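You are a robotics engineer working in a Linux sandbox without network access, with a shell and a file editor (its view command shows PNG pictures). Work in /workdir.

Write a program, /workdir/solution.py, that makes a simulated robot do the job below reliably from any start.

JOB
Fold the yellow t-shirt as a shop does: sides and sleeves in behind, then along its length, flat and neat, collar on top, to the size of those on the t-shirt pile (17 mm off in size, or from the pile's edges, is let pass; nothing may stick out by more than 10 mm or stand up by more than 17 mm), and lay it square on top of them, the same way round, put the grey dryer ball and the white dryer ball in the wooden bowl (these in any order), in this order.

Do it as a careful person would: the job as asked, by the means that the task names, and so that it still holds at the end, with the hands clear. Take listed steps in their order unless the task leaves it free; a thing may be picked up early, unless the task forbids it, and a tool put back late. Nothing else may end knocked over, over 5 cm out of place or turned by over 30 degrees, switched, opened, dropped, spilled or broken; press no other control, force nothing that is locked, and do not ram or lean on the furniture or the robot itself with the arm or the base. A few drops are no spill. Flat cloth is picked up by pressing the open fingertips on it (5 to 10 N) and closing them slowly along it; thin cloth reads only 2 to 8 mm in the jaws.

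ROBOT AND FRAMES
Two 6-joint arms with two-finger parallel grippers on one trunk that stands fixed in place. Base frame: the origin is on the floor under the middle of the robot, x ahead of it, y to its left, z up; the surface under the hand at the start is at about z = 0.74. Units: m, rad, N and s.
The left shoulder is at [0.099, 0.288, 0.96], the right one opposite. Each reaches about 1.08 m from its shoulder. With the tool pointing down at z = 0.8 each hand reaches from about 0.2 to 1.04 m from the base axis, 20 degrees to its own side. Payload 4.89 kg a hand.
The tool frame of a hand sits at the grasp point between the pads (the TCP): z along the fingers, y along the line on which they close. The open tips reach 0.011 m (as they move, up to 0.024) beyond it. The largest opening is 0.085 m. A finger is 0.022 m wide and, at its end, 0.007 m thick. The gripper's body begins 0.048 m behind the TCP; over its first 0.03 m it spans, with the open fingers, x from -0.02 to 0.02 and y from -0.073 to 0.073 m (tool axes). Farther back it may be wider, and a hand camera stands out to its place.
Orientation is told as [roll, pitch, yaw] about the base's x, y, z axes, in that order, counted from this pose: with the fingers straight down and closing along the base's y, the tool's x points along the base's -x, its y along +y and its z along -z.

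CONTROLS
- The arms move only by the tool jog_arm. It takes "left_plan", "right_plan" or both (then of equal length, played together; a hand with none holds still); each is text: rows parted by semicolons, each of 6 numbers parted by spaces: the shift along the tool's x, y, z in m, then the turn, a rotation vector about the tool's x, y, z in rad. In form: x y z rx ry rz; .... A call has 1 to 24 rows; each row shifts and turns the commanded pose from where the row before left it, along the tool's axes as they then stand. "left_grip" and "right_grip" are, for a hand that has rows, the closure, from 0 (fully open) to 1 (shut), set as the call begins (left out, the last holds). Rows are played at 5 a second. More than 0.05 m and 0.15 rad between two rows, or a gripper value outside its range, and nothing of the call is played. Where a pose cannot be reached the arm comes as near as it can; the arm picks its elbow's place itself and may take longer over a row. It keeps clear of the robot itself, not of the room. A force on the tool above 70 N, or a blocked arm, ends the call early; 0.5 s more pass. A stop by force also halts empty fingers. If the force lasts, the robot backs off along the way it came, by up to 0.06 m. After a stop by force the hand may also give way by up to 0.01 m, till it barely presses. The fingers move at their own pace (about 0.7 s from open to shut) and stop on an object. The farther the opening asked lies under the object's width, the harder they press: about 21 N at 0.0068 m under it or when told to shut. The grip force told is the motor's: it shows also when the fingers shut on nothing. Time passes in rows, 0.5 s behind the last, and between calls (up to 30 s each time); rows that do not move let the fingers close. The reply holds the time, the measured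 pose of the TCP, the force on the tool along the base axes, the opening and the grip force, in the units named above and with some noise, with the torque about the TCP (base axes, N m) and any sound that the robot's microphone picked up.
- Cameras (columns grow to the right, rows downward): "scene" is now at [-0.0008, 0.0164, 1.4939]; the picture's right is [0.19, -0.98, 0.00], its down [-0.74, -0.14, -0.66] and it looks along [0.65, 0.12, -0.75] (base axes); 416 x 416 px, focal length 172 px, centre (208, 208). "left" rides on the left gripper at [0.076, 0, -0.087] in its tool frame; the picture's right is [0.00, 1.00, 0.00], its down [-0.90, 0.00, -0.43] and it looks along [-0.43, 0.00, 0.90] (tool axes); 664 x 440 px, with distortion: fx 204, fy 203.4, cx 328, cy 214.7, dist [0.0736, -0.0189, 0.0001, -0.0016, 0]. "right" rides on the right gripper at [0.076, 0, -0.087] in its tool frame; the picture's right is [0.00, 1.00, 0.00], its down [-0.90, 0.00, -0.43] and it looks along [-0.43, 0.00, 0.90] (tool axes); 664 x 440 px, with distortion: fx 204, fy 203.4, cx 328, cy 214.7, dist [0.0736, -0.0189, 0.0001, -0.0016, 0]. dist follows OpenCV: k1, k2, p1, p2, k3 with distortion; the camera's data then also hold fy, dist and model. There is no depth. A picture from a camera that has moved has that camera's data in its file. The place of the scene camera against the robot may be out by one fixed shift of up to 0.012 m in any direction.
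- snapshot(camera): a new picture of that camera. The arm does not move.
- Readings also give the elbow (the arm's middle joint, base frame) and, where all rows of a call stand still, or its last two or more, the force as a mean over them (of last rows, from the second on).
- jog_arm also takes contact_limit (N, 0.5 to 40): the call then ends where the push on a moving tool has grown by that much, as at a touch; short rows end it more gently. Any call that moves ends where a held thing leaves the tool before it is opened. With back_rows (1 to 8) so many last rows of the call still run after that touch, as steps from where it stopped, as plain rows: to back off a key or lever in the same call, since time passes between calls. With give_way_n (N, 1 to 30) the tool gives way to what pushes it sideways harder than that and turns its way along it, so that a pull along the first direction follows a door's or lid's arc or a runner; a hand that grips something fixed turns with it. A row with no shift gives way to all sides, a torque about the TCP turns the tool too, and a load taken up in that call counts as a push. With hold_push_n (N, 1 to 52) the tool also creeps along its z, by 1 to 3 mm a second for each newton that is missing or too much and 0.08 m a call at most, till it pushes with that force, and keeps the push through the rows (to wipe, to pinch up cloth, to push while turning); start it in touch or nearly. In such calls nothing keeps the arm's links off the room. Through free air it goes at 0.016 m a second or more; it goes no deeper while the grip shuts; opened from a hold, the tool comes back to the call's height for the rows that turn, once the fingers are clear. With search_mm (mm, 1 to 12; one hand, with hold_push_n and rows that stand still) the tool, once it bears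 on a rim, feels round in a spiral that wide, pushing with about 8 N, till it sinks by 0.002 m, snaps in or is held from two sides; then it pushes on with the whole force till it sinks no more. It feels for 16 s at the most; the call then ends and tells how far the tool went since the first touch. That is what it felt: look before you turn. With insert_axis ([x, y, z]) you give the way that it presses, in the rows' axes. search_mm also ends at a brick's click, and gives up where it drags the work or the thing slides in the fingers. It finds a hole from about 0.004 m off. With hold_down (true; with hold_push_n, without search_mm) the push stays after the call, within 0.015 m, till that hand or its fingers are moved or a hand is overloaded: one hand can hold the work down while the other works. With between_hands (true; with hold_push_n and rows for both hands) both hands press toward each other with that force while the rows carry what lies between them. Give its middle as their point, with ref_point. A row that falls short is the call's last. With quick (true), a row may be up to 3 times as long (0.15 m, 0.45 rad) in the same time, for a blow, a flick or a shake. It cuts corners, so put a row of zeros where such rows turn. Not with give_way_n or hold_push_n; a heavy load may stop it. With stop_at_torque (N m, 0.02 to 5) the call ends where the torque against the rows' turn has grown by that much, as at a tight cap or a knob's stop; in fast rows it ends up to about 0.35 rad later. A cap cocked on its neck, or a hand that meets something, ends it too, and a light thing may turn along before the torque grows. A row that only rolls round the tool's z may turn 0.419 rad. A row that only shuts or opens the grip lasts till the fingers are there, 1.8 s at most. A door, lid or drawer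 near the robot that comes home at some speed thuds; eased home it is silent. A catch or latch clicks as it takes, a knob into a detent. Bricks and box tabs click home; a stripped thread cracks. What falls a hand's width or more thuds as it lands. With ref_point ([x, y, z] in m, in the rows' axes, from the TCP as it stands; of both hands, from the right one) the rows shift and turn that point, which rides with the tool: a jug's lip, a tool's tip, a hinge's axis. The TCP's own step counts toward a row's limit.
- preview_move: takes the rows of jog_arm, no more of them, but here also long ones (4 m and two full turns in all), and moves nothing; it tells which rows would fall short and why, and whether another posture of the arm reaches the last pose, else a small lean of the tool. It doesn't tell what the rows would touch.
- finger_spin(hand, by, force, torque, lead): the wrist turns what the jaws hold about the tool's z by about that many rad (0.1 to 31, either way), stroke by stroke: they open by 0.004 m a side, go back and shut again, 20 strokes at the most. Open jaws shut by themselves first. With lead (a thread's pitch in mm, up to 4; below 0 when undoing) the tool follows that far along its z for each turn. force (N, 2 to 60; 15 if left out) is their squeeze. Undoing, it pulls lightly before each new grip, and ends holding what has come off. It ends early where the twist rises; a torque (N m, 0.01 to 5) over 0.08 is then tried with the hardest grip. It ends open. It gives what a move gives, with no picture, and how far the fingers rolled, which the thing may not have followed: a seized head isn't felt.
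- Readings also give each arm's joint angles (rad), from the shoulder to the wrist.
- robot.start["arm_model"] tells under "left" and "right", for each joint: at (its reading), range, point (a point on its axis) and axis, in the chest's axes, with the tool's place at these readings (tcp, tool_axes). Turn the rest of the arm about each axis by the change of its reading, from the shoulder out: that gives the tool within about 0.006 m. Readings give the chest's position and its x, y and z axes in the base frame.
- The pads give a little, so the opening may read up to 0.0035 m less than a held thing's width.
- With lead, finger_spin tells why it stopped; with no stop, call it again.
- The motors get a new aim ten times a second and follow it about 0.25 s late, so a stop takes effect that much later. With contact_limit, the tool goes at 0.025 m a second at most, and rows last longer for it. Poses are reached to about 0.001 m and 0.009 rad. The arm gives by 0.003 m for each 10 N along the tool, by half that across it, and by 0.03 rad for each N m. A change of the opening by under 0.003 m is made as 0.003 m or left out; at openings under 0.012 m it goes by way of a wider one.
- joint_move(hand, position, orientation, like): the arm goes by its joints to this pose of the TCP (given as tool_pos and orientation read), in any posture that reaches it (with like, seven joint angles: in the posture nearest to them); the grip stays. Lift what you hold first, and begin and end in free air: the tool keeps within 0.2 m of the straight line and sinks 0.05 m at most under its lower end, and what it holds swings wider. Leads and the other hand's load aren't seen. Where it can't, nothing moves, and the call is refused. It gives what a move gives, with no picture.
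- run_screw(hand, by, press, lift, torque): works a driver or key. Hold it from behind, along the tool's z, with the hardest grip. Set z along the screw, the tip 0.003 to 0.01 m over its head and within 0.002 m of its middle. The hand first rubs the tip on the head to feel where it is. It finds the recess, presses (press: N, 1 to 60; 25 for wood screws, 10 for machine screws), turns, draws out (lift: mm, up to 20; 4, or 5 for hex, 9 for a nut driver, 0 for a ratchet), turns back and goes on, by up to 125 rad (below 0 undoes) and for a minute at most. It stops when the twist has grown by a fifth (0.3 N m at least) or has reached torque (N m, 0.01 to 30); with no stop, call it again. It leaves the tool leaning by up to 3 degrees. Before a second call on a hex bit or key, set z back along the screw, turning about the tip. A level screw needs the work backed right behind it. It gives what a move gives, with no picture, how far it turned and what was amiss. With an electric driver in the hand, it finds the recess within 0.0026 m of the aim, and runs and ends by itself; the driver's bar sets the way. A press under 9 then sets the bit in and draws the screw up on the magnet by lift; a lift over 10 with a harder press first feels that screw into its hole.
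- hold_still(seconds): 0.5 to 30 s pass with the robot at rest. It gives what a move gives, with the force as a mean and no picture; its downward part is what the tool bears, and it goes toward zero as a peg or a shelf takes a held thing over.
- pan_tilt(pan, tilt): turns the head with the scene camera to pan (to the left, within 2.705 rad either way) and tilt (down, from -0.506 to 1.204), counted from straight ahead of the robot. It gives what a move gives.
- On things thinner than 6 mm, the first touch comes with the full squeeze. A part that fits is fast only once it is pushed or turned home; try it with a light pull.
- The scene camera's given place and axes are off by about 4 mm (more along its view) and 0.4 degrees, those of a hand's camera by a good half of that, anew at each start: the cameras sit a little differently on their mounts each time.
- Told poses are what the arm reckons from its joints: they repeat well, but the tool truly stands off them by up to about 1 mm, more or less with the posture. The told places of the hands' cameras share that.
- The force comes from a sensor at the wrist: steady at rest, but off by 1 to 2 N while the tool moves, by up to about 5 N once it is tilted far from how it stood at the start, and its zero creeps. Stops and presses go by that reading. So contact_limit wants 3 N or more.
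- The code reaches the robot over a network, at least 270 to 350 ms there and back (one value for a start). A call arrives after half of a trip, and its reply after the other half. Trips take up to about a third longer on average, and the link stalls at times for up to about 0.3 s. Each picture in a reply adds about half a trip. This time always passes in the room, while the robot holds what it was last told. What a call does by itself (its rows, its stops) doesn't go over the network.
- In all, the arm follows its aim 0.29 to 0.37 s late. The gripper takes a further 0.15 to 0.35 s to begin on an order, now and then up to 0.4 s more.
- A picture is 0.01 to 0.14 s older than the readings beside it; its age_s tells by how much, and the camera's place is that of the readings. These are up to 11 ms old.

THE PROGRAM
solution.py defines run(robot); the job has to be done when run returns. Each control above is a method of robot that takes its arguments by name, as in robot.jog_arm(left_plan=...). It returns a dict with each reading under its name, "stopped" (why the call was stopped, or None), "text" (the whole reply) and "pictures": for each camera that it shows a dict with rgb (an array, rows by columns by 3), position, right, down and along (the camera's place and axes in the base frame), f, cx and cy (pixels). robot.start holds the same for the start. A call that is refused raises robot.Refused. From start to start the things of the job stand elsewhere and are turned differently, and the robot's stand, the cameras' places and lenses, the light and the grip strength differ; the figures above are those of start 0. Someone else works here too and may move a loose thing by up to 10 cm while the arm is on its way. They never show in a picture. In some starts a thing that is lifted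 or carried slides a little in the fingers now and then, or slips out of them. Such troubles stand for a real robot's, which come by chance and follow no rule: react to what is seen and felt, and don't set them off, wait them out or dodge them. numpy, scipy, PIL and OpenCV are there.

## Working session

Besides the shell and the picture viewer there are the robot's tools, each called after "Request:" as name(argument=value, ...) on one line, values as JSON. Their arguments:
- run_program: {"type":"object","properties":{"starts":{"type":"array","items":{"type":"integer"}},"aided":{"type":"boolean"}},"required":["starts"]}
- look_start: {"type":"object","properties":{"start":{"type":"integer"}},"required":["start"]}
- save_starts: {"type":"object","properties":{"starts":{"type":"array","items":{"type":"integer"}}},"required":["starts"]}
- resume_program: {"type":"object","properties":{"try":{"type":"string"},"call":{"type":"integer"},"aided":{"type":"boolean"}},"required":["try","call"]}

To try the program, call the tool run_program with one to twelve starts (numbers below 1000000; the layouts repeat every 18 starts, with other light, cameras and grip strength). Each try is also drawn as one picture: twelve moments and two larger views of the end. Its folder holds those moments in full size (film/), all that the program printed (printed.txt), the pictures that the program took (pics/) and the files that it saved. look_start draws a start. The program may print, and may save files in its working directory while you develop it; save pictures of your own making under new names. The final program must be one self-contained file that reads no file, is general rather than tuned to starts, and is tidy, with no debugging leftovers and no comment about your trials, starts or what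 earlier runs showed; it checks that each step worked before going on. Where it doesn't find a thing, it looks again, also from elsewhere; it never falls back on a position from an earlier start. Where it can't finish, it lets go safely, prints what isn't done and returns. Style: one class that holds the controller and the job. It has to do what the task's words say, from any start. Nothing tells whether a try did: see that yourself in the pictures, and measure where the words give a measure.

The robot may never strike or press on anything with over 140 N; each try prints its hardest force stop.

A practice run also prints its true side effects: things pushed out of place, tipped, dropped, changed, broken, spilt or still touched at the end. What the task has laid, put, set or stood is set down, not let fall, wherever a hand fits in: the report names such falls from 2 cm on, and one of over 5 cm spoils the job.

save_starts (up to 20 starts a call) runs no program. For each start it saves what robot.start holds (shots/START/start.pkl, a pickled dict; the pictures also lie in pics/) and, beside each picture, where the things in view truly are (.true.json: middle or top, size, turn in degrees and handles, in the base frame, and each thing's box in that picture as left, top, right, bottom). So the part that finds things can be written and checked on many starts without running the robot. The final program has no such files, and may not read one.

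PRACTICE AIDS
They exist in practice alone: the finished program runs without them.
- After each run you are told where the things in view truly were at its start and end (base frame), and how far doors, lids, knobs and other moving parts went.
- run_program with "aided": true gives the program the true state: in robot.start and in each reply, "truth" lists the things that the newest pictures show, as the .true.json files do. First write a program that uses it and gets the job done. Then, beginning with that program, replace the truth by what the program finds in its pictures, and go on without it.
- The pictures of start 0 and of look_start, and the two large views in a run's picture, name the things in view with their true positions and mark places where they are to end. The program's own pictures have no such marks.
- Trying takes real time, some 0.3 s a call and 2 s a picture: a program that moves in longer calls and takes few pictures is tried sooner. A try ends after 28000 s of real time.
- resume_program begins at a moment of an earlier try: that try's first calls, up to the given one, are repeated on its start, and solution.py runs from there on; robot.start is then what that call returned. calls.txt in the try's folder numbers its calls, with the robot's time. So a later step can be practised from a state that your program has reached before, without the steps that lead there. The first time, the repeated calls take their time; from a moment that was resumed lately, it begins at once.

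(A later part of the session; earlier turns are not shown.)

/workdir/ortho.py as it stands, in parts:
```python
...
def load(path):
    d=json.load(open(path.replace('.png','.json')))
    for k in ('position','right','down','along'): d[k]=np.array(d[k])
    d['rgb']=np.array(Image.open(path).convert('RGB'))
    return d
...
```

```bash
cd /workdir/src; cat e_fold.py; cat g_job.py; cat y_base.py; cat y_exp.py
```

```text
    # ---- Folding ----

    @staticmethod
    def side_line(shirt, ends, out):
        """A line moved onto the straight edge of the outline near it, and how far the outline strays from it."""
        along, length = unit(ends[1] - ends[0]), norm(ends[1] - ends[0])
        run, off = np.array([along, out]) @ (shirt.edge - ends[0]).T
        near = (run > 0.02) & (run < length - 0.02) & (np.abs(off) < 0.06) & (shirt.normals @ out > 0.5)
        if near.sum() * 0.003 < length / 2:
            raise Halted('a side of the shirt is not folded in')
        weights = np.ones(near.sum())
        for _ in range(6):
            line = np.polyfit(run[near], off[near], 1, w=weights)
            weights = 1 / np.hypot(1, (off[near] - np.polyval(line, run[near])) / 0.003)
        return ends + np.outer(np.polyval(line, [0, length]), out), (off - np.polyval(line, run)).max()

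    def box_of(self, shirt, axis):
        """The box that a folded shirt lies in, given its axis roughly; its widths at both ends; and how far it strays."""
        axes = np.array([axis, left_of(axis)])
        low, high = np.percentile(shirt.edge @ axes.T, [1, 99], axis=0)
        line = np.array([[low[0], (low[1] + high[1]) / 2], [high[0], (low[1] + high[1]) / 2]]) @ axes
        (left, left_stray), (right, right_stray) = (self.side_line(shirt, line + PILE_HALF[1] * out, out) for out in (axes[1], -axes[1]))
        line, widths = (left + right) / 2, norm(left - right)
        box = Thing(line.mean(0), unit(line[1] - line[0]), np.array([high[0] - low[0], widths.mean()]) / 2, 0.0, self.table)
        return box, widths, max(left_stray, right_stray)

    def fold_over(self, pinches, way, spans, landing, gather, thickness, tilt, bulge, back):
        """Pinch an edge at two places, take them over in an arc, each by its span, and stroke the edge flat."""
        held = np.array([pinch.point for pinch in pinches])

        def options():
            for rank, lean in enumerate((tilt, 0.2, -0.2)):
                stations = []
                for share in (0.1, 0.3, 0.5, 0.7, 0.9, 1.0):
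                    rise = (1 - bulge) * (1 - abs(2 * share - 1)) + bulge * 2 * np.sqrt(share * (1 - share))
                    stations.append(Station(held + np.outer(share * spans, way), landing + rise * spans / 2,
                                            lean=share * lean * way, step=0.035))
                yield 2 * rank, pinches, stations + self.leave_stations(stations[-1], way, 0.024, back)

        handling = self.best_handling(options(), gather, thickness)
        self.note('fold', np.round(spans, 3), handling and handling.cost)
        if not self.handle(handling):
            raise Halted('the shirt could not be folded')

    def fold_side(self, shirt, line, out):
        """Fold a side in over a line from hem to collar, by the corner of its hem and by its sleeve."""
        V = self.V
        along = unit(line[1] - line[0])
        hem = self.edge_along(shirt, line[0] + 0.04 * out, -along) + 0.02 * along
        edge = np.array([self.edge_along(shirt, point, out) for point in (hem, line[0] + V['sleeve'] * along + 0.1 * out)])
        held = edge - (V['gather'] / 2 - 0.004) * out
        spans = 2 * (held - line[0]) @ out - V['gather'] + V['over']
        self.fold_over([Pinch(point, out) for point in held], -out, spans, np.array([0.007, 0.012]), V['gather'], 0.002, V['tilt'], V['bulge'], 0.035)

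    def fold_sides(self, shirt):
        """Fold both sides in; returns the outline of the strip and its box, whose axis points to the collar."""
        V = self.V
        first = shirt.place([[V['width'] / 2, 0.0], [V['width'] / 2, 0.425]])
        across = left_of(unit(first[1] - first[0]))
        rest = shirt.edge[(shirt.edge - first[0]) @ across > 0]
        self.fold_side(shirt, first, -across)
        shirt = self.see_shirt(np.vstack([first, rest]), 0.04)
        seen, stray = self.side_line(shirt, first, -across)
        self.note('first fold strays', stray, 'moved', (seen - first) @ -across)
        first, along = seen, unit(seen[1] - seen[0])
        second = first + V['width'] * left_of(along)
        self.fold_side(shirt, second, left_of(along))
        shirt = self.see_shirt(np.vstack([first, second]), 0.045)
        box, widths, stray = self.box_of(shirt, along)
        self.note('strip', np.round(widths, 4), 'length', 2 * box.half[0], 'stray', stray)
        if stray > 0.04:
            raise Halted('the sides of the shirt are not folded in neatly')
        return shirt, box

    def end_pinches(self, shirt, box, end, gather, beyond, tip, inset=0.02):
        """Pinches that straddle an end of a folded shirt at its corners; end is +1 or -1 along the box's axis."""
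        way, pinches = end * box.axis, []
        for out in np.outer([1, -1], left_of(box.axis)):
            side = self.edge_along(shirt, box.middle + (box.half[0] - 0.06) * way + box.half[1] * out, out)
            pinches.append(Pinch(self.edge_along(shirt, side - inset * out, way) - (gather / 2 - beyond) * way, way, 0.25 * out + tip * way))
        return pinches

    def fold_across(self, strip, box):
        """Fold the strip in half; returns the outline of the packet and its box, whose axis points to the open end."""
        V = self.V
        end, gather = V['end'], V['pinch2'][0]
        pinches = self.end_pinches(strip, box, end, *V['pinch2'])
        spans = np.array([2 * (pinch.point - box.middle) @ box.axis * end - gather + V['over2'] for pinch in pinches])
        way = -end * box.axis
        self.fold_over(pinches, way, spans, 0.013, gather, 0.004, V['tilt2'], V['bulge2'], 0.04)
        half = box._replace(middle=box.middle + way * box.half[0] / 2, half=box.half * [0.5, 1])
        packet = self.see_shirt(box_corners(half), 0.045)
        box, widths, stray = self.box_of(packet, way)
        self.note('packet', np.round(widths, 4), 'length', 2 * box.half[0], 'stray', stray, 'print', packet.shows_print)
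        return packet, box

    def plan_transfer(self, pile, packet, box):
        """Plan to lift the packet by the corners of its open end and to lay it on the pile."""
        V = self.V
        gather = V['pinch3'][0]
        pinches = self.end_pinches(packet, box, 1, *V['pinch3'])
        held = np.array([pinch.point for pinch in pinches])
        own = (held - box.middle) @ np.array([box.axis, left_of(box.axis)]).T - [gather / 2, 0]
        own[:, 1] *= np.sign(box.axis @ pile.axis)
        ends = pile.middle + own @ [pile.axis, left_of(pile.axis)]

        def options():
            for rank, tilt in enumerate((V['tilt3'], 0.15, -0.15, -0.4)):
                stations = self.lay_stations(held, ends, pile.axis, 0.2, V['drag'], tilt, PILE_HEIGHT)
                stations[:2] = Station(held - 0.02 * box.axis, 0.05), Station(held - 0.12 * box.axis, 0.2)
                stations[2] = stations[2]._replace(points=(stations[1].points + stations[3].points) / 2)
                stations[5] = stations[5]._replace(height=PILE_HEIGHT + V['land'])
                stations = [station._replace(step=step) for station, step in zip(stations, (0.03, 0.04, 0.04, 0.04, 0.03, 0.02))]
                stations += self.leave_stations(stations[-1], pile.axis, 0.03, 0.045, 0.004)
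                yield rank, pinches, stations

        self.things['pile'] = pile
        return self.best_handling(options(), gather, 0.008)

    def lay_on_pile(self, packet, box):
        """Lay the packet on the pile. A pile that only one hand can reach is slid nearer for it, and back."""
        self.see('pile', self.pile_in, 0.17)
        home = self.things['pile']
        near = home._replace(middle=np.array([home.middle[0], box.middle[1] - 2 * PILE_HALF[1] - 0.045]), axis=AHEAD)
        handling = self.plan_transfer(home, packet, box)
        self.note('transfer', handling and handling.cost)
        slide = handling is None and self.plan_transfer(near, packet, box) is not None
        self.things['pile'] = home
        try:
            if slide:
                self.push_pile(near)
                self.see('pile', self.pile_in, 0.17)
                handling = self.plan_transfer(self.things['pile'], packet, box)
            if not self.handle(handling):
                raise Halted('the shirt could not be taken to the pile')
            self.things['pile'] = self.things['pile']._replace(top=home.top + 0.04)
            return self.misfit_on_pile()
        finally:
            if slide:
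                self.push_pile(home)

    def misfit_on_pile(self):
        """By how much the folded shirt is off the pile in size or at an edge."""
        pile = self.things['pile']
        shirt = self.see_shirt(box_corners(pile), 0.05)
        seen = (shirt.edge - pile.middle) @ np.array([pile.axis, left_of(pile.axis)]).T
        beyond = np.array([seen.max(0), -seen.min(0)]) - pile.half
        self.note('beyond far,left / near,right', np.round(beyond, 4).tolist(), 'area', round(shirt.area, 4), 'print', shirt.shows_print)
        return max(np.abs(beyond).max(), np.abs(beyond.sum(0)).max()) if shirt.shows_print else np.inf

    # ---- The job ----

    def let_go(self):
        """Set down whatever a hand still holds, and lift the hands clear."""
        for hand in filter(self.holds_ball, HANDS):
            with contextlib.suppress(Halted):
                self.set_ball_down(hand, self.free_spot(self.aim[hand][:2], [hand]), 0.0)
        self.put_down()

    def fold_shirt(self):
        """One go at spreading the shirt, folding it and laying it on the pile."""
        shirt = self.survey(['shirt', 'bowl'] + ['pile'] * ('pile' not in self.things), len(BALLS))
        self.make_room()
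        misfit = self.lay_on_pile(*self.fold_across(*self.fold_sides(self.spread(shirt.edge[::6]))))
        if misfit > FIT_LIMIT:
            raise Halted('the shirt does not lie neatly on the pile')

    def fill_bowl(self):
        """One go at putting the balls that are still on the table in the bowl."""
        missing = len(BALLS) - self.balls_in_bowl()
        if missing:
            self.survey([], missing)
            for name in [name for name in BALLS if name in self.things]:
                self.bring_ball(name)
            if self.balls_in_bowl() < len(BALLS):
                raise Halted('a ball is not in the bowl')

    def balls_in_bowl(self):
        picture = self.see('bowl', self.bowl_in, 0.1)
        return len(self.balls_in(picture, self.things['bowl'].middle, 0.05, True))

    def keep_trying(self, step, what, tries):
        """Repeat a step till it has worked; says so if it never has."""
        for _ in range(tries):
            try:
                step()
                return True
            except (Halted, self.robot.Refused) as reason:
                print('A go at %s ended early: %s.' % (what, reason))
                self.take_measured_poses()
                self.let_go()
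        print('Not done: %s.' % what)
        return False

    def park(self):
        rest = {hand: np.r_[0.45, self.arms[hand].base[1] * 0.7, self.table + 0.3, 0, 0, 0] for hand in HANDS}
        if not self.travel(self.settle(rest, self.aim, JAW)[0], JAW):
            raise Halted('there is no way to the resting place')

    def do_job(self):
        if self.keep_trying(self.find_table, 'finding the table', 2):
            self.keep_trying(self.fold_shirt, 'folding the t-shirt onto the pile', 3)
            if self.bowl_home is not None:
                self.keep_trying(lambda: self.draw_bowl(self.bowl_home), 'putting the bowl back', 2)
            if 'bowl' in self.things:
                self.keep_trying(self.fill_bowl, 'putting the balls in the bowl', 5)
        self.keep_trying(self.park, 'taking the hands clear', 2)

import os, re, time
class Spy:
    def __init__(s, robot, out): s.r = robot; s.out = out; s.start = robot.start; s.Refused = robot.Refused; s.n = 0
    def __getattr__(s, k): return getattr(s.r, k)
    def snapshot(s, camera):
        r = s.r.snapshot(camera=camera); s.last = camera
        print('  PIC#%d' % s.n, camera, file=s.out, flush=True); s.n += 1
        for t in r.get('truth', []):
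            if t['name'] == 'yellow t-shirt': print('       shirt top', t['top_z'], 'own', t['own_corners'], 'neck', t['neck'], 'corners', t['corners'], file=s.out, flush=True)
            if 'folded blue' in t['name']: print('      ', t['name'], t['centre'], t['yaw'], file=s.out, flush=True)
            if 'ball' in t['name'] or 'wooden' in t['name']: print('      ', t['name'], t['centre'], file=s.out, flush=True)
        return r
class TimeUp(Exception): pass
class Dev(ShirtJob):
    cap = 1e9
    def note(self, *a): print(*a, file=self.out, flush=True)
    def jog(self, rows, opening, options):
        if self.reply['time_s'] > self.cap: raise TimeUp()
        try: super().jog(rows, opening, options)
        finally:
            L = self.reply
            self.note('[%.0f] t %s n%d o%.3f' % (time.time()-self.t0, L['time_s'], len(next(iter(rows.values()))), opening), (L['stopped'] or '')[:90],
                   *[f"|{h[0]} {np.round(self.aim[h], 3).tolist()} F{L[h+'_wrist_force'][2]} w{L[h+'_grip_width']}" for h in rows], *[l[:200] for l in L['text'].split('\n') if 'short by' in l])
    def pair(self):
        h = self.robot.last; right = self.frame[h][1][:, 1]
        for d in (0.09, -0.09):
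            goal = {h: self.aim[h] + np.r_[d*right, 0, 0, 0]}
            way = self.plan([Leg(goal, 0.1, JAW, 1, True)], self.aim)[0]
            if way:
                self.play(way); self.note('PAIR'); return self.robot.snapshot(camera=h)
    def survey(self, *a):
        r = super().survey(*a); self.note('SURVEY', self.bounds.round(3).tolist(), {k: t.middle.round(3).tolist() for k, t in self.things.items()}); return r
def run(robot):
    out = open('log.txt', 'w'); c = Exp(Spy(robot, out)); c.out = out; c.t0 = time.time()
    try: c.job(int(re.findall(r'\d+', os.getcwd())[-1]))
    except TimeUp: c.note('TIME UP')
    except Exception:
        import traceback; c.note(traceback.format_exc())

class Exp(Dev):
    cap = 250
    def fold_side(self, *a): self.pair(); return super().fold_side(*a)
    def fold_across(self, *a): self.pair(); return super().fold_across(*a)
    def lay_on_pile(self, *a): self.pair(); return super().lay_on_pile(*a)
    def misfit_on_pile(self):
        r = super().misfit_on_pile(); self.pair(); return r
    def job(self, start):
        self.V = VARIANTS.get(start, VARIANTS[STARTS[start % 12]]); self.note(self.V)
        self.find_table()
        try: self.fold_shirt()
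        except Halted as e: self.note('HALT', e)
STARTS = [0, 18, 8, 26, 12, 30, 15, 33, 16, 2, 11, 34]
VARIANTS = {s: dict(width=0.185, over=0.0, gather=(0.03, 0.04)[i % 2], tilt=(0.35, 0.75)[i // 2 % 2], bulge=(0.9, 0.4)[i // 4 % 2], sleeve=(0.325, 0.355)[i // 6],
                    end=(1, 1, -1)[i % 3], pinch2=((0.045, 0.003, 0.04), (0.045, -0.01, 0.0))[i // 3 % 2], over2=0.0, tilt2=(0.35, 0.65)[i // 6], bulge2=(0.2, 0.75)[(i + i // 6) % 2],
                    pinch3=((0.055, 0.004, 0.08), (0.05, -0.012, 0.0), (0.064, -0.006, 0.0))[(i + i // 3) % 3], tilt3=0.45, drag=0.025, land=(0.012, 0.018)[i // 4 % 2]) for i, s in enumerate(STARTS)}
```

```bash
cd /workdir; ls; cat build.sh; cat src/c_things.py src/f_balls.py src/z_run.py; cat mock.py
```

```text
__pycache__
arm.py
body.py
build.sh
cal.py
chk.py
dbg.py
dbg2.py
dbg3.py
dbg4.py
endpics.py
fitdev.py
fits.py
hue.py
lastpics.py
layouts.py
lg.sh
lib.py
mock.py
mont.py
old
ortho.py
pairs.py
pics
runs
shots
solution.py
src
st2.py
stages.py
start0
stereo.py
t1.py
t2.py
t3.py
thingsdev.py
tint.py
tr.py
v
#!/bin/bash
# build.sh [dev file]
cd /workdir/src
if [ -n "$1" ]; then tail="y_base.py $1.py"; else tail=z_run.py; fi
cat a_head.py b_control.py c_things.py c_cloth.py d_spread.py e_fold.py f_balls.py g_job.py $tail > ../solution.py
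python3 -m py_compile ../solution.py

    # ---- Seeing the table and the things on it ----

    def find_table(self):
        """Find the table's edges, from high above: its top is bluer than all round it."""
        grid = level_grid((0.05, -1.4), (1.1, 1.2), 0.005, self.table)
        ahead = (grid[..., 0] > 0.58) & (np.abs(grid[..., 1] + 0.1) < 0.35)
        for x, y in ((0.45, -0.05), (0.55, -0.15), (0.4, -0.2)):
            wanted = {hand: np.r_[x, y + aside, self.table + 0.5, 0, 0, 0] for hand, aside in zip(HANDS, (0.3, -0.3))}
            if not self.travel(self.settle(wanted, self.aim, JAW)[0], JAW):
                continue
            views = [sample(warmth(picture), picture, grid) for picture in map(self.picture, HANDS)]
            view = np.where(grid[..., 1] > y, *[view - np.nanmedian(view[ahead]) for view in views])
            mask = cv2.morphologyEx(np.uint8(np.abs(view) < 0.11), cv2.MORPH_OPEN, np.ones((7, 7), np.uint8))
            rows = mask.sum(1) > 150
            xs, ys = grid[rows, 0, 0], grid[0, mask[rows].sum(0) > 16, 1]
            if len(xs) > 20:
                self.bounds = np.array([[xs[0] - 0.005, ys[0]], [xs[0] + TABLE_DEPTH - 0.005, ys[-1]]])
                return
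        raise Halted('the table is not in sight')

    def scan(self):
        """Pictures that cover the table, in ever more and closer strips, each with its strip's middle."""
        (front, right), (_, left) = self.bounds
        for count in (2, 3, 4):
            width = (left - right - 0.2) / count
            for middle in np.c_[np.full(count, front + 0.3), left - 0.1 - width * (np.arange(count) + 0.5)]:
                yield self.look(middle + [[1, 1], [1, -1], [-1, -1], [-1, 1]] * np.array([0.27, width / 2])), middle

    def survey(self, names, ball_count):
        """Scan the table till these things and so many loose balls are found; returns the shirt's outline."""
        finders = dict(pile=self.pile_in, bowl=self.bowl_in, shirt=self.shirt_in)
        found, balls = {}, []
        for picture, middle in self.scan():
            for name in names:
                thing = finders[name](picture, middle, 0.5)
                if thing and (name not in found or name == 'shirt' and thing.area > found[name].area):
                    found[name] = thing
            balls += [ball for ball in self.balls_in(picture, middle, 0.45)
                      if all(norm(ball.middle - other.middle) > 0.035 for other in balls)]
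            if len(found) == len(names) and len(balls) >= ball_count:
                shirt = found.pop('shirt', None)
                kept = {name: thing for name, thing in self.things.items() if name not in BALLS}
                self.things = kept | found | dict(zip(BALLS, balls))
                return shirt
        raise Halted('not all things of the job are in sight')

    def patch(self, picture, mask, middle, half, height):
        """The largest patch of a picture's mask, as seen on a level over the table; None if there is none."""
        grid = level_grid(np.subtract(middle, half), np.add(middle, half), CELL, self.table + height)
        view = sample(mask, picture, grid)
        mask = cv2.morphologyEx(np.uint8(view > 0.5), cv2.MORPH_OPEN, np.ones((3, 3), np.uint8))
        loop = max(cv2.findContours(mask, cv2.RETR_EXTERNAL, cv2.CHAIN_APPROX_NONE)[0], key=cv2.contourArea, default=None)
        if loop is None or cv2.contourArea(loop) * CELL ** 2 < 0.004:
            return None
        inside = cv2.drawContours(np.zeros_like(mask), [loop], -1, 1, -1)
        points = grid[loop[:, 0, 1], loop[:, 0, 0], :2]
        edge, normals = resampled(np.mean([np.roll(points, k, 0) for k in range(-2, 3)], 0), 0.003)
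        return SimpleNamespace(
            edge=edge, normals=normals, area=inside.sum() * CELL ** 2, middle=grid[inside > 0, :2].mean(0), picture=picture,
            points=grid[inside > 0], whole=np.isfinite(view[cv2.dilate(inside, np.ones((5, 5), np.uint8)) > 0]).all())

    def warmth_over_table(self, picture):
        """The warmth of a picture's pixels, counted from that of the table's top."""
        field = warmth(picture)
        table = sample(field, picture, level_grid(*self.bounds, 0.01, self.table))
        return field - np.median(table[np.abs(table) < 0.45])

    def pile_in(self, picture, middle, half):
        """The pile with the blue shirt on top, its axis toward the collar, or None."""
        hue = hsv(picture)[0]
        top = self.patch(picture, (hue > 98) & (hue < 120) & (self.warmth_over_table(picture) < -0.33),
                         middle, half, PILE_HEIGHT - 0.006)
        if top is None or not top.whole or not 0.75 < top.area / (4 * PILE_HALF.prod()) < 1.35:
            return None
        _, size, turn = cv2.minAreaRect(np.float32(top.edge))
        axis = heading(np.radians(turn + 90 * (size[1] > size[0])))
        u, v = np.array([axis, left_of(axis)]) @ (top.edge - top.middle).T
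        sides = [np.polyfit(u[part], v[part], 1)[0] for part in ((np.abs(u) < 0.075) & (side * v > 0) for side in (1, -1))]
        waviness = [np.std(u[(np.abs(v) < 0.075) & (side * u > 0)]) for side in (1, -1)]
        axis = heading(angle_of(axis) + np.mean(sides)) * np.sign(waviness[0] - waviness[1])
        axes = np.array([axis, left_of(axis)])
        centre = np.percentile(top.edge @ axes.T, [1, 99], axis=0).mean(0) @ axes
        return Thing(centre, axis, PILE_HALF, 0.0, self.table + PILE_HEIGHT)

    def discs(self, picture, middle, half, height, radius, contrast):
        """Places of round things on the table, clearest first.

        contrast rates the warmth just inside and outside their edge. That is a level circle at this
        height or, where the height is the radius, the edge of a ball, which faces the camera.
        """
        field = self.warmth_over_table(picture)

        def contrasts(centres, band):
            normal = unit(centres - picture['position']) if height == radius else np.tile(UP, (len(centres), 1))
            first = unit(np.cross(normal, [1.0, 0, 0]))
            spokes = ring([0, 0], radius, 16) @ np.stack([first, np.cross(normal, first)], 1)
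            inner, outer = (sample(field, picture, centres[:, None] + spokes * size) for size in (1 - band, 1 + band))
            return np.nan_to_num(contrast(inner, outer), nan=-1.0)

        low, high = np.clip([np.subtract(middle, half), np.add(middle, half)], self.bounds[0], self.bounds[1] - [0.1, 0])
        centres = level_grid(low, high + radius / 4, radius / 4, self.table + height).reshape(-1, 3)
        scores, found = np.sort(contrasts(centres, 0.35), 1)[:, 3], []
        while scores.max() > 0.05 and len(found) < 3:
            centre, score = centres[scores.argmax()], scores.max()
            scores[norm(centres - centre) < 1.5 * radius] = -1
            near = centre + level_grid((-0.4, -0.4), (0.41, 0.41), 0.04, 0).reshape(-1, 3) * radius
            fit = np.clip(contrasts(near, 0.12), 0, 1.5 * score).mean(1)
            found.append(near[fit >= 0.97 * fit.max(), :2].mean(0))
        return found

    def bowl_in(self, picture, middle, half):
        """The bowl, a brown disc far warmer in colour than the table, or None."""
        for place in self.discs(picture, middle, half, BOWL_HEIGHT - 0.004, BOWL_RADIUS, lambda inner, outer: inner - outer - 0.25):
            inside = np.c_[ring(place, 0.057, 16), np.full(16, self.table + BOWL_HEIGHT)]
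            if 6 < np.median(sample(hsv(picture)[0], picture, inside[None])) < 19:
                return Thing(place, AHEAD, np.zeros(2), BOWL_RADIUS + 0.003, self.table + BOWL_HEIGHT + 0.002)
        return None

    def balls_in(self, picture, middle, half, in_bowl=False):
        """The dryer balls on the table or in the bowl: discs of an even colour, a little warmer than the table's."""
        def contrast(inner, outer):
            low, usual, high = np.sort(inner, 1)[:, [3, 8, 12]].T
            ground = np.sort(outer, 1)[:, 8] > 0.6 if in_bowl else np.sort(np.abs(outer), 1)[:, 9] < 0.15
            like = ground & (usual > 0.07) & (usual < 0.55) & (high - low < 0.25)
            return np.where(like[:, None], np.abs(inner - outer) if in_bowl else inner - outer, 0)

        return [Thing(place, AHEAD, np.zeros(2), BALL_RADIUS + 0.004, self.table + 2 * BALL_RADIUS + 0.005)
                for place in self.discs(picture, middle, half, BALL_RADIUS, BALL_RADIUS, contrast)]

    def see(self, name, finder, radius, **how):
        """Look closely at the pile or the bowl, farther round if it is not there, and note where it is."""
        for around in (radius, radius + 0.12):
            picture = self.look(ring(self.things[name].middle, around), **how)
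            thing = finder(picture, self.things[name].middle, around + 0.1)
            if thing:
                self.things[name] = thing
                return picture
        raise Halted('the %s is not where it was' % name)

    # ---- The balls ----

    def ball_poses(self, hand, place, height, opening, across=None):
        """Poses that have a ball at this place and height between the fingertips, best first.

        The fingers close along the given line, or else where they keep farthest from other things.
        """
        yaws = np.arange(-6, 7) * np.pi / 6 if across is None else wrapped(angle_of(across) + np.array([0.5, -0.5]) * np.pi)
        turns, tcp, axes = self.turned_poses(yaws, opening)
        poses = np.c_[np.r_[place, self.table + height] - BALL_DEPTH * axes[:, :, 2] - tcp, turns[:, 3:]]
        fingers = place + 0.05 * np.stack([axes[:, :2, 1], -axes[:, :2, 1]])
        room = np.min([distance_to(thing, fingers).min(0) for thing in self.things.values()], 0)
        cost = norm(poses[:, 4:]) + 2 * np.abs(axes[:, 2, 1]) - 20 * np.minimum(room, 0.03) + 0.05 * np.abs(poses[:, 3] - self.aim[hand][3])
        good = (self.posture(hand, poses, opening)[0] > 0.004) & (self.posture(hand, poses + RAISE, opening)[0] > 0.004)
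        good &= norm(poses[:, 4:]) < 0.6
        return poses[good][np.argsort(cost[good])]

    def reaches(self, hand, name):
        """Whether a hand can handle a ball at the place of a thing."""
        thing = self.things.pop(name)
        poses = self.ball_poses(hand, thing.middle, BALL_RADIUS + BOWL_FLOOR, JAW)
        self.things[name] = thing
        return (norm(poses[:, 4:]) < 0.45).sum() > 10

    def free_spot(self, near, hands, avoid=()):
        """The nearest free place for a ball that these hands reach."""
        spots = level_grid(self.bounds[0] + 0.12, self.bounds[1] - [0.22, 0.2], 0.02, 0)[..., :2].reshape(-1, 2)
        spots = spots[np.min([distance_to(thing, spots) for thing in (*self.things.values(), *avoid)], 0) > 0.07]
        for hand in hands:
            poses = np.c_[spots, np.tile([self.table + 0.12, 0, 0, 0], (len(spots), 1))]
            spots = spots[self.posture(hand, poses, JAW)[0] > (-0.01 if len(hands) == 1 else 0.01)]
        if not len(spots):
            raise Halted('there is no free place for a ball')
        return spots[norm(spots - near).argmin()]

    def pick_ball(self, name, hand):
        """Look at a ball from over it till it is found under the hand, then grip and lift it."""
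        ball = self.things.pop(name)
        try:
            for _ in range(4):
                if not any(self.reach(hand, pose + RAISE, JAW) for pose in self.ball_poses(hand, ball.middle, BALL_RADIUS, JAW)[:8]):
                    raise Halted('a ball is out of reach')
                seen = [seen for seen in self.balls_in(self.picture(hand), ball.middle, 0.13)
                        if all(distance_to(thing, seen.middle) > 0 for thing in self.things.values())]
                if not seen:
                    raise Halted('a ball is not where it was')
                before, ball = ball, min(seen, key=lambda seen: norm(seen.middle - ball.middle))
                if norm(ball.middle - before.middle) < 0.015:
                    break
            self.shift([hand], np.r_[ball.middle - before.middle, -0.6 * RAISE[2]], 0.04, JAW)
            self.shift([hand], [0, 0, -0.4 * RAISE[2]], 0.02, JAW, contact_limit=8)
            self.set_opening(hand, BALL_GRIP)
            self.shift([hand], RAISE[:3], 0.03, BALL_GRIP)
            if not self.holds_ball(hand):
                raise Halted('the fingers missed the ball')
        except Halted:
            self.things[name] = ball
            raise

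    def holds_ball(self, hand):
        return self.opening[hand] == BALL_GRIP and self.reply[hand + '_grip_width'] > BALL_GRIP + 0.003

    def set_opening(self, hand, opening):
        """Open or close the fingers, with the TCP staying where it is."""
        drops = [self.finger_drop(self.frame[hand][1], width) for width in (opening, self.opening[hand])]
        self.shift([hand], [0, 0, drops[1] - drops[0]], 0.03, opening, rest=3)

    def set_ball_down(self, hand, place, floor, across=None):
        """Lower the ball in a hand till it touches down, let go of it and lift the hand."""
        poses = self.ball_poses(hand, place, floor + BALL_RADIUS, BALL_GRIP, across)
        down = next((pose for pose in poses[:8] if self.reach(hand, pose + RAISE, BALL_GRIP)), None)
        if down is None or not self.holds_ball(hand):
            raise Halted('the ball could not be carried to its place')
        self.shift([hand], -0.5 * RAISE[:3], 0.04, BALL_GRIP)
        try:
            self.shift([hand], -0.54 * RAISE[:3], 0.01, BALL_GRIP, contact_limit=4)
        except Halted as touch:
            self.note('touch', round(self.aim[hand][2] - down[2], 4), touch)
        if self.aim[hand][2] < down[2] + 0.02:
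            self.set_opening(hand, BALL_LOOSE)
        self.shift([hand], RAISE[:3], 0.03, self.opening[hand])
        if self.opening[hand] != BALL_LOOSE:
            raise Halted('something is in the way of the ball')

    def move_ball(self, name, hands, avoid=()):
        """Move a ball with the first of these hands to a free place that they all reach."""
        ball = self.things[name]
        spot = self.free_spot(ball.middle, hands, avoid)
        self.pick_ball(name, hands[0])
        self.set_ball_down(hands[0], spot, 0.0)
        self.things[name] = ball._replace(middle=spot)

    def put_ball_in_bowl(self, name, hand):
        """Set a ball down in the bowl, at one side of it, opposite a ball that is there."""
        self.pick_ball(name, hand)
        picture = self.see('bowl', self.bowl_in, 0.085, hands=[hand], opening=BALL_GRIP)
        bowl = self.things.pop('bowl')
        try:
            inside = self.balls_in(picture, bowl.middle, 0.045, True)
            side = unit(bowl.middle - (inside[0].middle if inside else self.arms[hand].base[:2]))
            place = inside[0].middle + 0.052 * side if inside else bowl.middle + 0.024 * side
            offset = np.clip((place - bowl.middle) @ side, 0.018, 0.04)
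            self.note('bowl', bowl.middle, 'inside', [b.middle for b in inside], 'offset', offset)
            self.set_ball_down(hand, bowl.middle + offset * side, BOWL_FLOOR, left_of(side))
        finally:
            self.things['bowl'] = bowl

    def hands_for(self, name):
        """The hands that reach a ball, the nearer one first."""
        hands = [hand for hand in HANDS if self.reaches(hand, name)]
        if not hands:
            raise Halted('a ball is out of reach')
        return sorted(hands, key=lambda hand: norm(self.things[name].middle - self.arms[hand].base[:2]))

    def bring_ball(self, name):
        """Put a ball in the bowl, by way of the table if no one hand reaches both."""
        hand = max(self.hands_for(name), key=lambda hand: self.reaches(hand, 'bowl'))
        if not self.reaches(hand, 'bowl'):
            other = HANDS[hand == 'left']
            self.move_ball(name, [hand, other])
            hand = other
        self.put_ball_in_bowl(name, hand)


def run(robot):
    ShirtJob(robot).do_job()
import sys, pickle, json, glob, time, numpy as np, cv2
exec(open('solution.py').read()); exec(open('src/x_layouts.py').read())
from ortho import load
from lib import rays
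from lastpics import hand_pics
LAY={v[0]:(np.array(k)/1000,)+v[1:] for k,v in LAYOUTS.items()}
FIX={5:(0.667,-0.133,11),13:(0.605,-0.811,2)}
Y=(215,200,70)
class Mock:
    class Refused(Exception): pass
    def __init__(s,n):
        s.start=pickle.load(open(f'shots/{n%18}/start.pkl','rb')); s.t=0
        s.C,s.front,s.yc,bowl,pile,balls=LAY[n%18]; pile=FIX.get(n%18,pile)
        s.bowl=np.array(bowl); s.pile=np.array(pile[:2]); s.pa=heading(np.radians(pile[2])); s.balls=[np.r_[b,0.765] for b in balls]
        s.pose={h:(np.array(s.start[h+'_tool_pos']),Rotation.from_euler('xyz',s.start[h+'_orientation']).as_matrix()@TOOL_DOWN) for h in HANDS}
        s.w=dict.fromkeys(HANDS,0.085); s.poly=None; s.held={}; s.z=0.745; s.rays={}
    def jog_arm(s,**k):
        n=0; stopped=None
        for h in HANDS:
            if h+'_plan' in k:
                rows=np.array([[float(v) for v in r.split()] for r in k[h+'_plan'].split(';')]); assert n in (0,len(rows)) and len(rows)<=24; n=len(rows)
                f=3 if k.get('quick') else 1
                assert norm(rows[:,:3]).max()<=0.05*f and norm(rows[:,3:]).max()<=0.15*f,(norm(rows[:,:3]).max(),norm(rows[:,3:]).max())
                p,R=s.pose[h]
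                if h+'_grip' in k:
                    s.w[h]=max(0.004,0.085*(1-k[h+'_grip'])); s.held.pop(h,None)
                    for i,b in enumerate(s.balls):
                        if norm(b-p)<0.025 and s.w[h]<0.05: s.held[h]=i; s.w[h]=0.048
                for r in rows: p=p+R@r[:3]; R=R@Rotation.from_rotvec(r[3:]).as_matrix()
                s.pose[h]=p,R
                if h in s.held: s.balls[s.held[h]]=p+0.007*R[:,2]
        s.t+=0.2*n+0.9; out=dict(stopped=stopped,text='',time_s=round(s.t,1))
        for h in HANDS:
            p,R=s.pose[h]; low=p[2]-np.abs(R[2])@ShirtJob.fingertip(s.w[h])
            out.update({h+'_tool_pos':p.tolist(),h+'_orientation':Rotation.from_matrix(R@TOOL_DOWN).as_euler('xyz').tolist(),h+'_wrist_force':[0,0,round(max(0,(0.7425-low)/0.0003),1)],h+'_grip_width':round(s.w[h],4)})
        return out
    def snapshot(s,camera):
        pic=dict(s.start['pictures'][camera]); R0=Rotation.from_euler('xyz',s.start[camera+'_orientation']).as_matrix()@TOOL_DOWN; p,R=s.pose[camera]
        if camera not in s.rays:
            v,u=np.mgrid[:440,:664]; s.rays[camera]=unit(rays({**pic,**{a:np.array(pic[a]) for a in ('right','down','along')}},np.c_[u.ravel(),v.ravel()]))
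        o=pic['position']=p+R@R0.T@(np.array(pic['position'])-s.start[camera+'_tool_pos'])
        for a in ('right','down','along'): pic[a]=R@R0.T@np.array(pic[a])
        d=s.rays[camera]@(R@R0.T).T
        at=lambda z:(o+d*((z-o[2])/np.minimum(d[:,2:],-1e-3)))[:,:2]
        im=np.zeros((440*664,3),np.uint8); im[:]=(150,130,110); q=at(0.74)
        im[(q[:,0]>s.front)&(q[:,0]<s.front+0.76)&(np.abs(q[:,1]-s.yc)<0.75)]=(120,135,150)
        q=(at(0.776)-s.pile)@np.array([s.pa,left_of(s.pa)]).T
        im[(np.abs(q[:,1])<0.0945)&(q[:,0]>-0.1145)&(q[:,0]<0.1145-0.01*(np.abs(q[:,1])<0.04))]=(60,80,160)
        im[norm(at(0.782)-s.bowl)<0.071]=(170,115,65)
        for i,b in enumerate(s.balls): im[norm(np.cross(d,b-o))<0.025]=((140,138,140),(215,212,212))[i]
        im=im.reshape(440,664,3)
        for poly,col in s.poly:
            cv2.fillPoly(im,[np.int32(project(pic,np.c_[poly,np.full(len(poly),s.z)])*8)],col,cv2.LINE_AA,3)
        pic['rgb']=im; s.t+=0.6; s.last=camera
        return dict(pictures={camera:pic})
class M(Exp):
    def real(s,k,run='010',start=55):
        pic=load(hand_pics(f'runs/{run}_start{start}')[k]); th,s.things=s.things,{}; e=s.shirt_in(pic,np.array([0.45,0.15])).edge; s.things=th; return e
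    def put(s,e,red=None): s.robot.r.poly=[(e,Y)]+([(red+0.025*heading(np.arange(12)*np.pi/6),(220,60,60))] if red is not None else [])
    def drag_out(s,sh):
        r=super().drag_out(sh); e=s.real(1,start=30); e=e[e[:,1]<0.44]; e=e-e[e[:,1].argmax()]; s.put(e@[heading(0.12),left_of(heading(0.12))]+r[1][0]); return r
    def lay_by_ends(s,sh):
        r=super().lay_by_ends(sh); s.put(s.real(2)-[0.62,0.03]+s.spread_place+[0.31,0]); return r
    def lay_by_sleeves(s,sh,side):
        r=super().lay_by_sleeves(sh,side); s.put(s.real(3)-[0.62,0.03]+s.spread_place+[0.33,0]); return r
    def lay_by_hem(s,sh,t):
        r=super().lay_by_hem(sh,t); e=s.real(4); s.put(e-[0.735,0.06]+s.fold_place+[0.452,0]); return r
    def fold_side(s,sh,line,out,*a):
        r=super().fold_side(sh,line,out,*a); P=s.robot.r.poly; e=P[0][0]; P[0]=(e-np.maximum((e-line[0])@out,0)[:,None]*out,Y); return r
    def fold_over(s,pinches,way,spans,*a):
        super().fold_over(pinches,way,spans,*a)
        if spans.min()>0.25:
            e=s.robot.r.poly[0][0]; mid=((e@way).max()+(e@way).min())/2; e=e+np.maximum(mid-e@way,0)[:,None]*way; s.put(e,e.mean(0))
    def push_pile(s,goal):
        super().push_pile(goal); s.robot.r.pile=goal.middle; s.robot.r.pa=heading(angle_of(goal.axis)+0.11)
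    def slide(s,name,goal,*a):
        super().slide(name,goal,*a)
        if name=='bowl': s.robot.r.bowl=goal.middle
    def best_handling(s,*a):
        t=time.process_time(); h=super().best_handling(*a)
        s.notes.append('%s%.2f/%.1fs'%(''.join(x[0] for x in h.hands),h.cost,time.process_time()-t) if h else 'FAIL/%.1fs'%(time.process_time()-t)); return h
    def misfit_on_pile(s):
        s.put(box_corners(s.things['pile']),s.things['pile'].middle); s.robot.r.z=0.797; return super().misfit_on_pile()
def one(n):
    out=open(f'v/mock{n}.txt','w'); m=Mock(n); c=M(Spy(m,out)); c.out=out; c.notes=[]; c.t0=time.time(); t=time.process_time()
    e=c.real(0); c.put(e-e.mean(0)+m.C); err=''
    try: c.job(n)
    except Exception:
        import traceback; err=traceback.format_exc()[-700:]
    return ' '.join(map(str,(n,c.spread_place.round(2),c.fold_place.round(2),'t %.0f cpu %.0f pics %d'%(m.t,time.process_time()-t,c.robot.n),*c.notes,'balls',np.round([norm(b[:2]-m.bowl) for b in m.balls],3),err)))
if __name__=='__main__':
    from multiprocessing import Pool
    for r in Pool(2).imap(one,eval(sys.argv[-1])): print(r,flush=True)
```

```bash
cd /workdir; cat pairs.py; echo ------; cat st2.py; echo ------; cat tr.py; ls runs/021_start0 runs/021_start0/pics | head -60; cat start0/pics/000_scene.true.json 2>/dev/null | head -80
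```

```text
import sys
from st2 import *
# pairs.py RUN starts stages res cols : colour views only
run=sys.argv[1]; ims=[];L=[]; res=float(sys.argv[4])
for s in eval(sys.argv[2]):
    d=f'runs/{run}_start{s}'; P=pairs(d); H=hand_pics(d)
    for st in eval(sys.argv[3]):
        if st>=len(P): ims.append(np.zeros((10,10,3),np.uint8)); L.append(''); continue
        ims.append(crop(H[P[st]],float(sys.argv[6]) if len(sys.argv)>6 else 0.25,res)); L.append('%d stage %d'%(s,st))
mont(ims,'v/a.png',cols=int(sys.argv[5]),labels=L)
------
import sys
from stereo import *
# st2.py RUN starts stages res cols : stage = index of PAIR in log
def pairs(d):
    L=open(d+'/log.txt').read().split('\n'); out=[]
    for i,l in enumerate(L):
        if l=='PAIR': out.append(int(re.findall(r'PIC#(\d+)',L[i+1])[0])-1)
    return out
def pile_at(d,k):
    t=open(d+'/log.txt').read(); t=t[:t.index('PIC#%d '%(k+1))]
    m=re.findall(r'folded blue t-shirt \[([^\]]*)\] (\S+)',t)[-1]
    return np.array(eval(m[0]))[:2],np.radians(float(m[1])+90)
import stereo
if __name__=='__main__':
    run=sys.argv[1]; ims=[];L=[]
    for s in eval(sys.argv[2]):
        d=f'runs/{run}_start{s}'; P=pairs(d)
        for st in eval(sys.argv[3]):
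            k=P[st]; stereo.pile_of=lambda d:pile_at(d,k)
            ims+=list(show(d,k,st>=4,float(sys.argv[4]),0.24 if st<3 else 0.15)); L+=['%d stage %d'%(s,st),'0..40mm']
    mont(ims,'v/a.png',cols=int(sys.argv[5]),labels=L)
------
import sys,re,numpy as np
# truth of the shirt at each PAIR: sleeve tips and hem corners in the frame of its corners
for s in eval(sys.argv[2]):
    L=open(f'runs/{sys.argv[1]}_start{s}/log.txt').read().split('\n'); out=[]
    for i,l in enumerate(L):
        if l=='PAIR':
            t=next(x for x in L[i:] if 'shirt top' in x); top=float(t.split()[2]); own=np.array(eval(t.split('own')[1].split('neck')[0])); neck=np.array(eval(t.split('neck')[1].split('corners')[0])); c=np.array(eval(t.split('corners')[1]))
            o=np.argsort(c[:,0]); near=c[o[:2],:2]; far=c[o[2:],:2]; b=near[np.argmax(near[:,1])]-near[np.argmin(near[:,1])]; b/=np.linalg.norm(b); a=np.array([b[1],-b[0]])
            f=lambda p:np.round(1000*np.array([(p[:2]-near.mean(0))@a,(p[:2]-near.mean(0))@b])).astype(int).tolist()
            out.append('top %.0f hem %s%s slv %s%s neck %s'%(1000*top,f(own[0]),f(own[1]),f(own[2]),f(own[3]),f(neck)))
    print(s,*[out[k] for k in eval(sys.argv[3]) if k<len(out)],sep=' | ')
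runs/021_start0:
calls.txt
film
film.png
log.txt
pics
printed.txt
solution.py

runs/021_start0/pics:
000_left.json
000_left.png
000_right.json
000_right.png
000_scene.json
000_scene.png
002_left.json
002_left.png
003_right.json
003_right.png
006_left.json
006_left.png
008_right.json
008_right.png
011_right.json
011_right.png
025_left.json
025_left.png
036_right.json
036_right.png
048_right.json
048_right.png
060_right.json
060_right.png
062_right.json
062_right.png
071_right.json
071_right.png
074_right.json
074_right.png
083_right.json
083_right.png
085_right.json
085_right.png
096_right.json
096_right.png
098_right.json
098_right.png
101_right.json
101_right.png
116_right.json
116_right.png
118_right.json
118_right.png
```

```bash
cd /workdir; export OMP_NUM_THREADS=1 OPENBLAS_NUM_THREADS=1; python3 pairs.py 021 '[0,18,12,26]' '[0,2,3,4]' 0.0013 4 0.25; ls shots/0 shots/0/pics; python3 -c "
import json
for t in json.load(open('shots/0/pics/000_scene.true.json')) if isinstance(json.load(open('shots/0/pics/000_scene.true.json')),list) else json.load(open('shots/0/pics/000_scene.true.json')).items(): print(t)
" | cut -c1-900
```

```text
shots/0:
pics
start.pkl

shots/0/pics:
000_left.json
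000_left.png
000_left.true.json
000_right.json
000_right.png
000_right.true.json
000_scene.json
000_scene.png
000_scene.true.json
('time_s', 0.0)
('things', [{'name': 'yellow t-shirt', 'centre': [0.494, 0.42, 0.766], 'corners': [[0.603, 0.341, 0.747], [0.515, 0.532, 0.748], [0.379, 0.442, 0.745], [0.441, 0.334, 0.771]], 'top_z': 0.813, 'own_corners': [[0.513, 0.415, 0.741], [0.472, 0.468, 0.741], [0.446, 0.502, 0.745], [0.568, 0.355, 0.741]], 'lies_open': 0.24, 'neck': [0.48, 0.534, 0.741], 'box': [125, 205, 174, 238]}, {'name': 'grey dryer ball', 'centre': [0.778, -0.198, 0.765], 'size': [0.052, 0.049, 0.049], 'yaw': -91.0, 'tilt': 0, 'foot_top_z': [0.74, 0.789], 'box': [263, 192, 273, 201]}, {'name': 'bowl', 'top': [0.662, 0.4, 0.746], 'size': [0.086, 0.086], 'yaw': -110.0}, {'name': 'white dryer ball', 'centre': [0.672, -0.347, 0.765], 'size': [0.052, 0.049, 0.049], 'yaw': -103.0, 'tilt': 0, 'foot_top_z': [0.74, 0.789], 'box': [291, 209, 302, 218]}, {'name': 'folded blue t-shirt', 'centre': [0.473, -0.317, 0.771], 'size': [0.18
```

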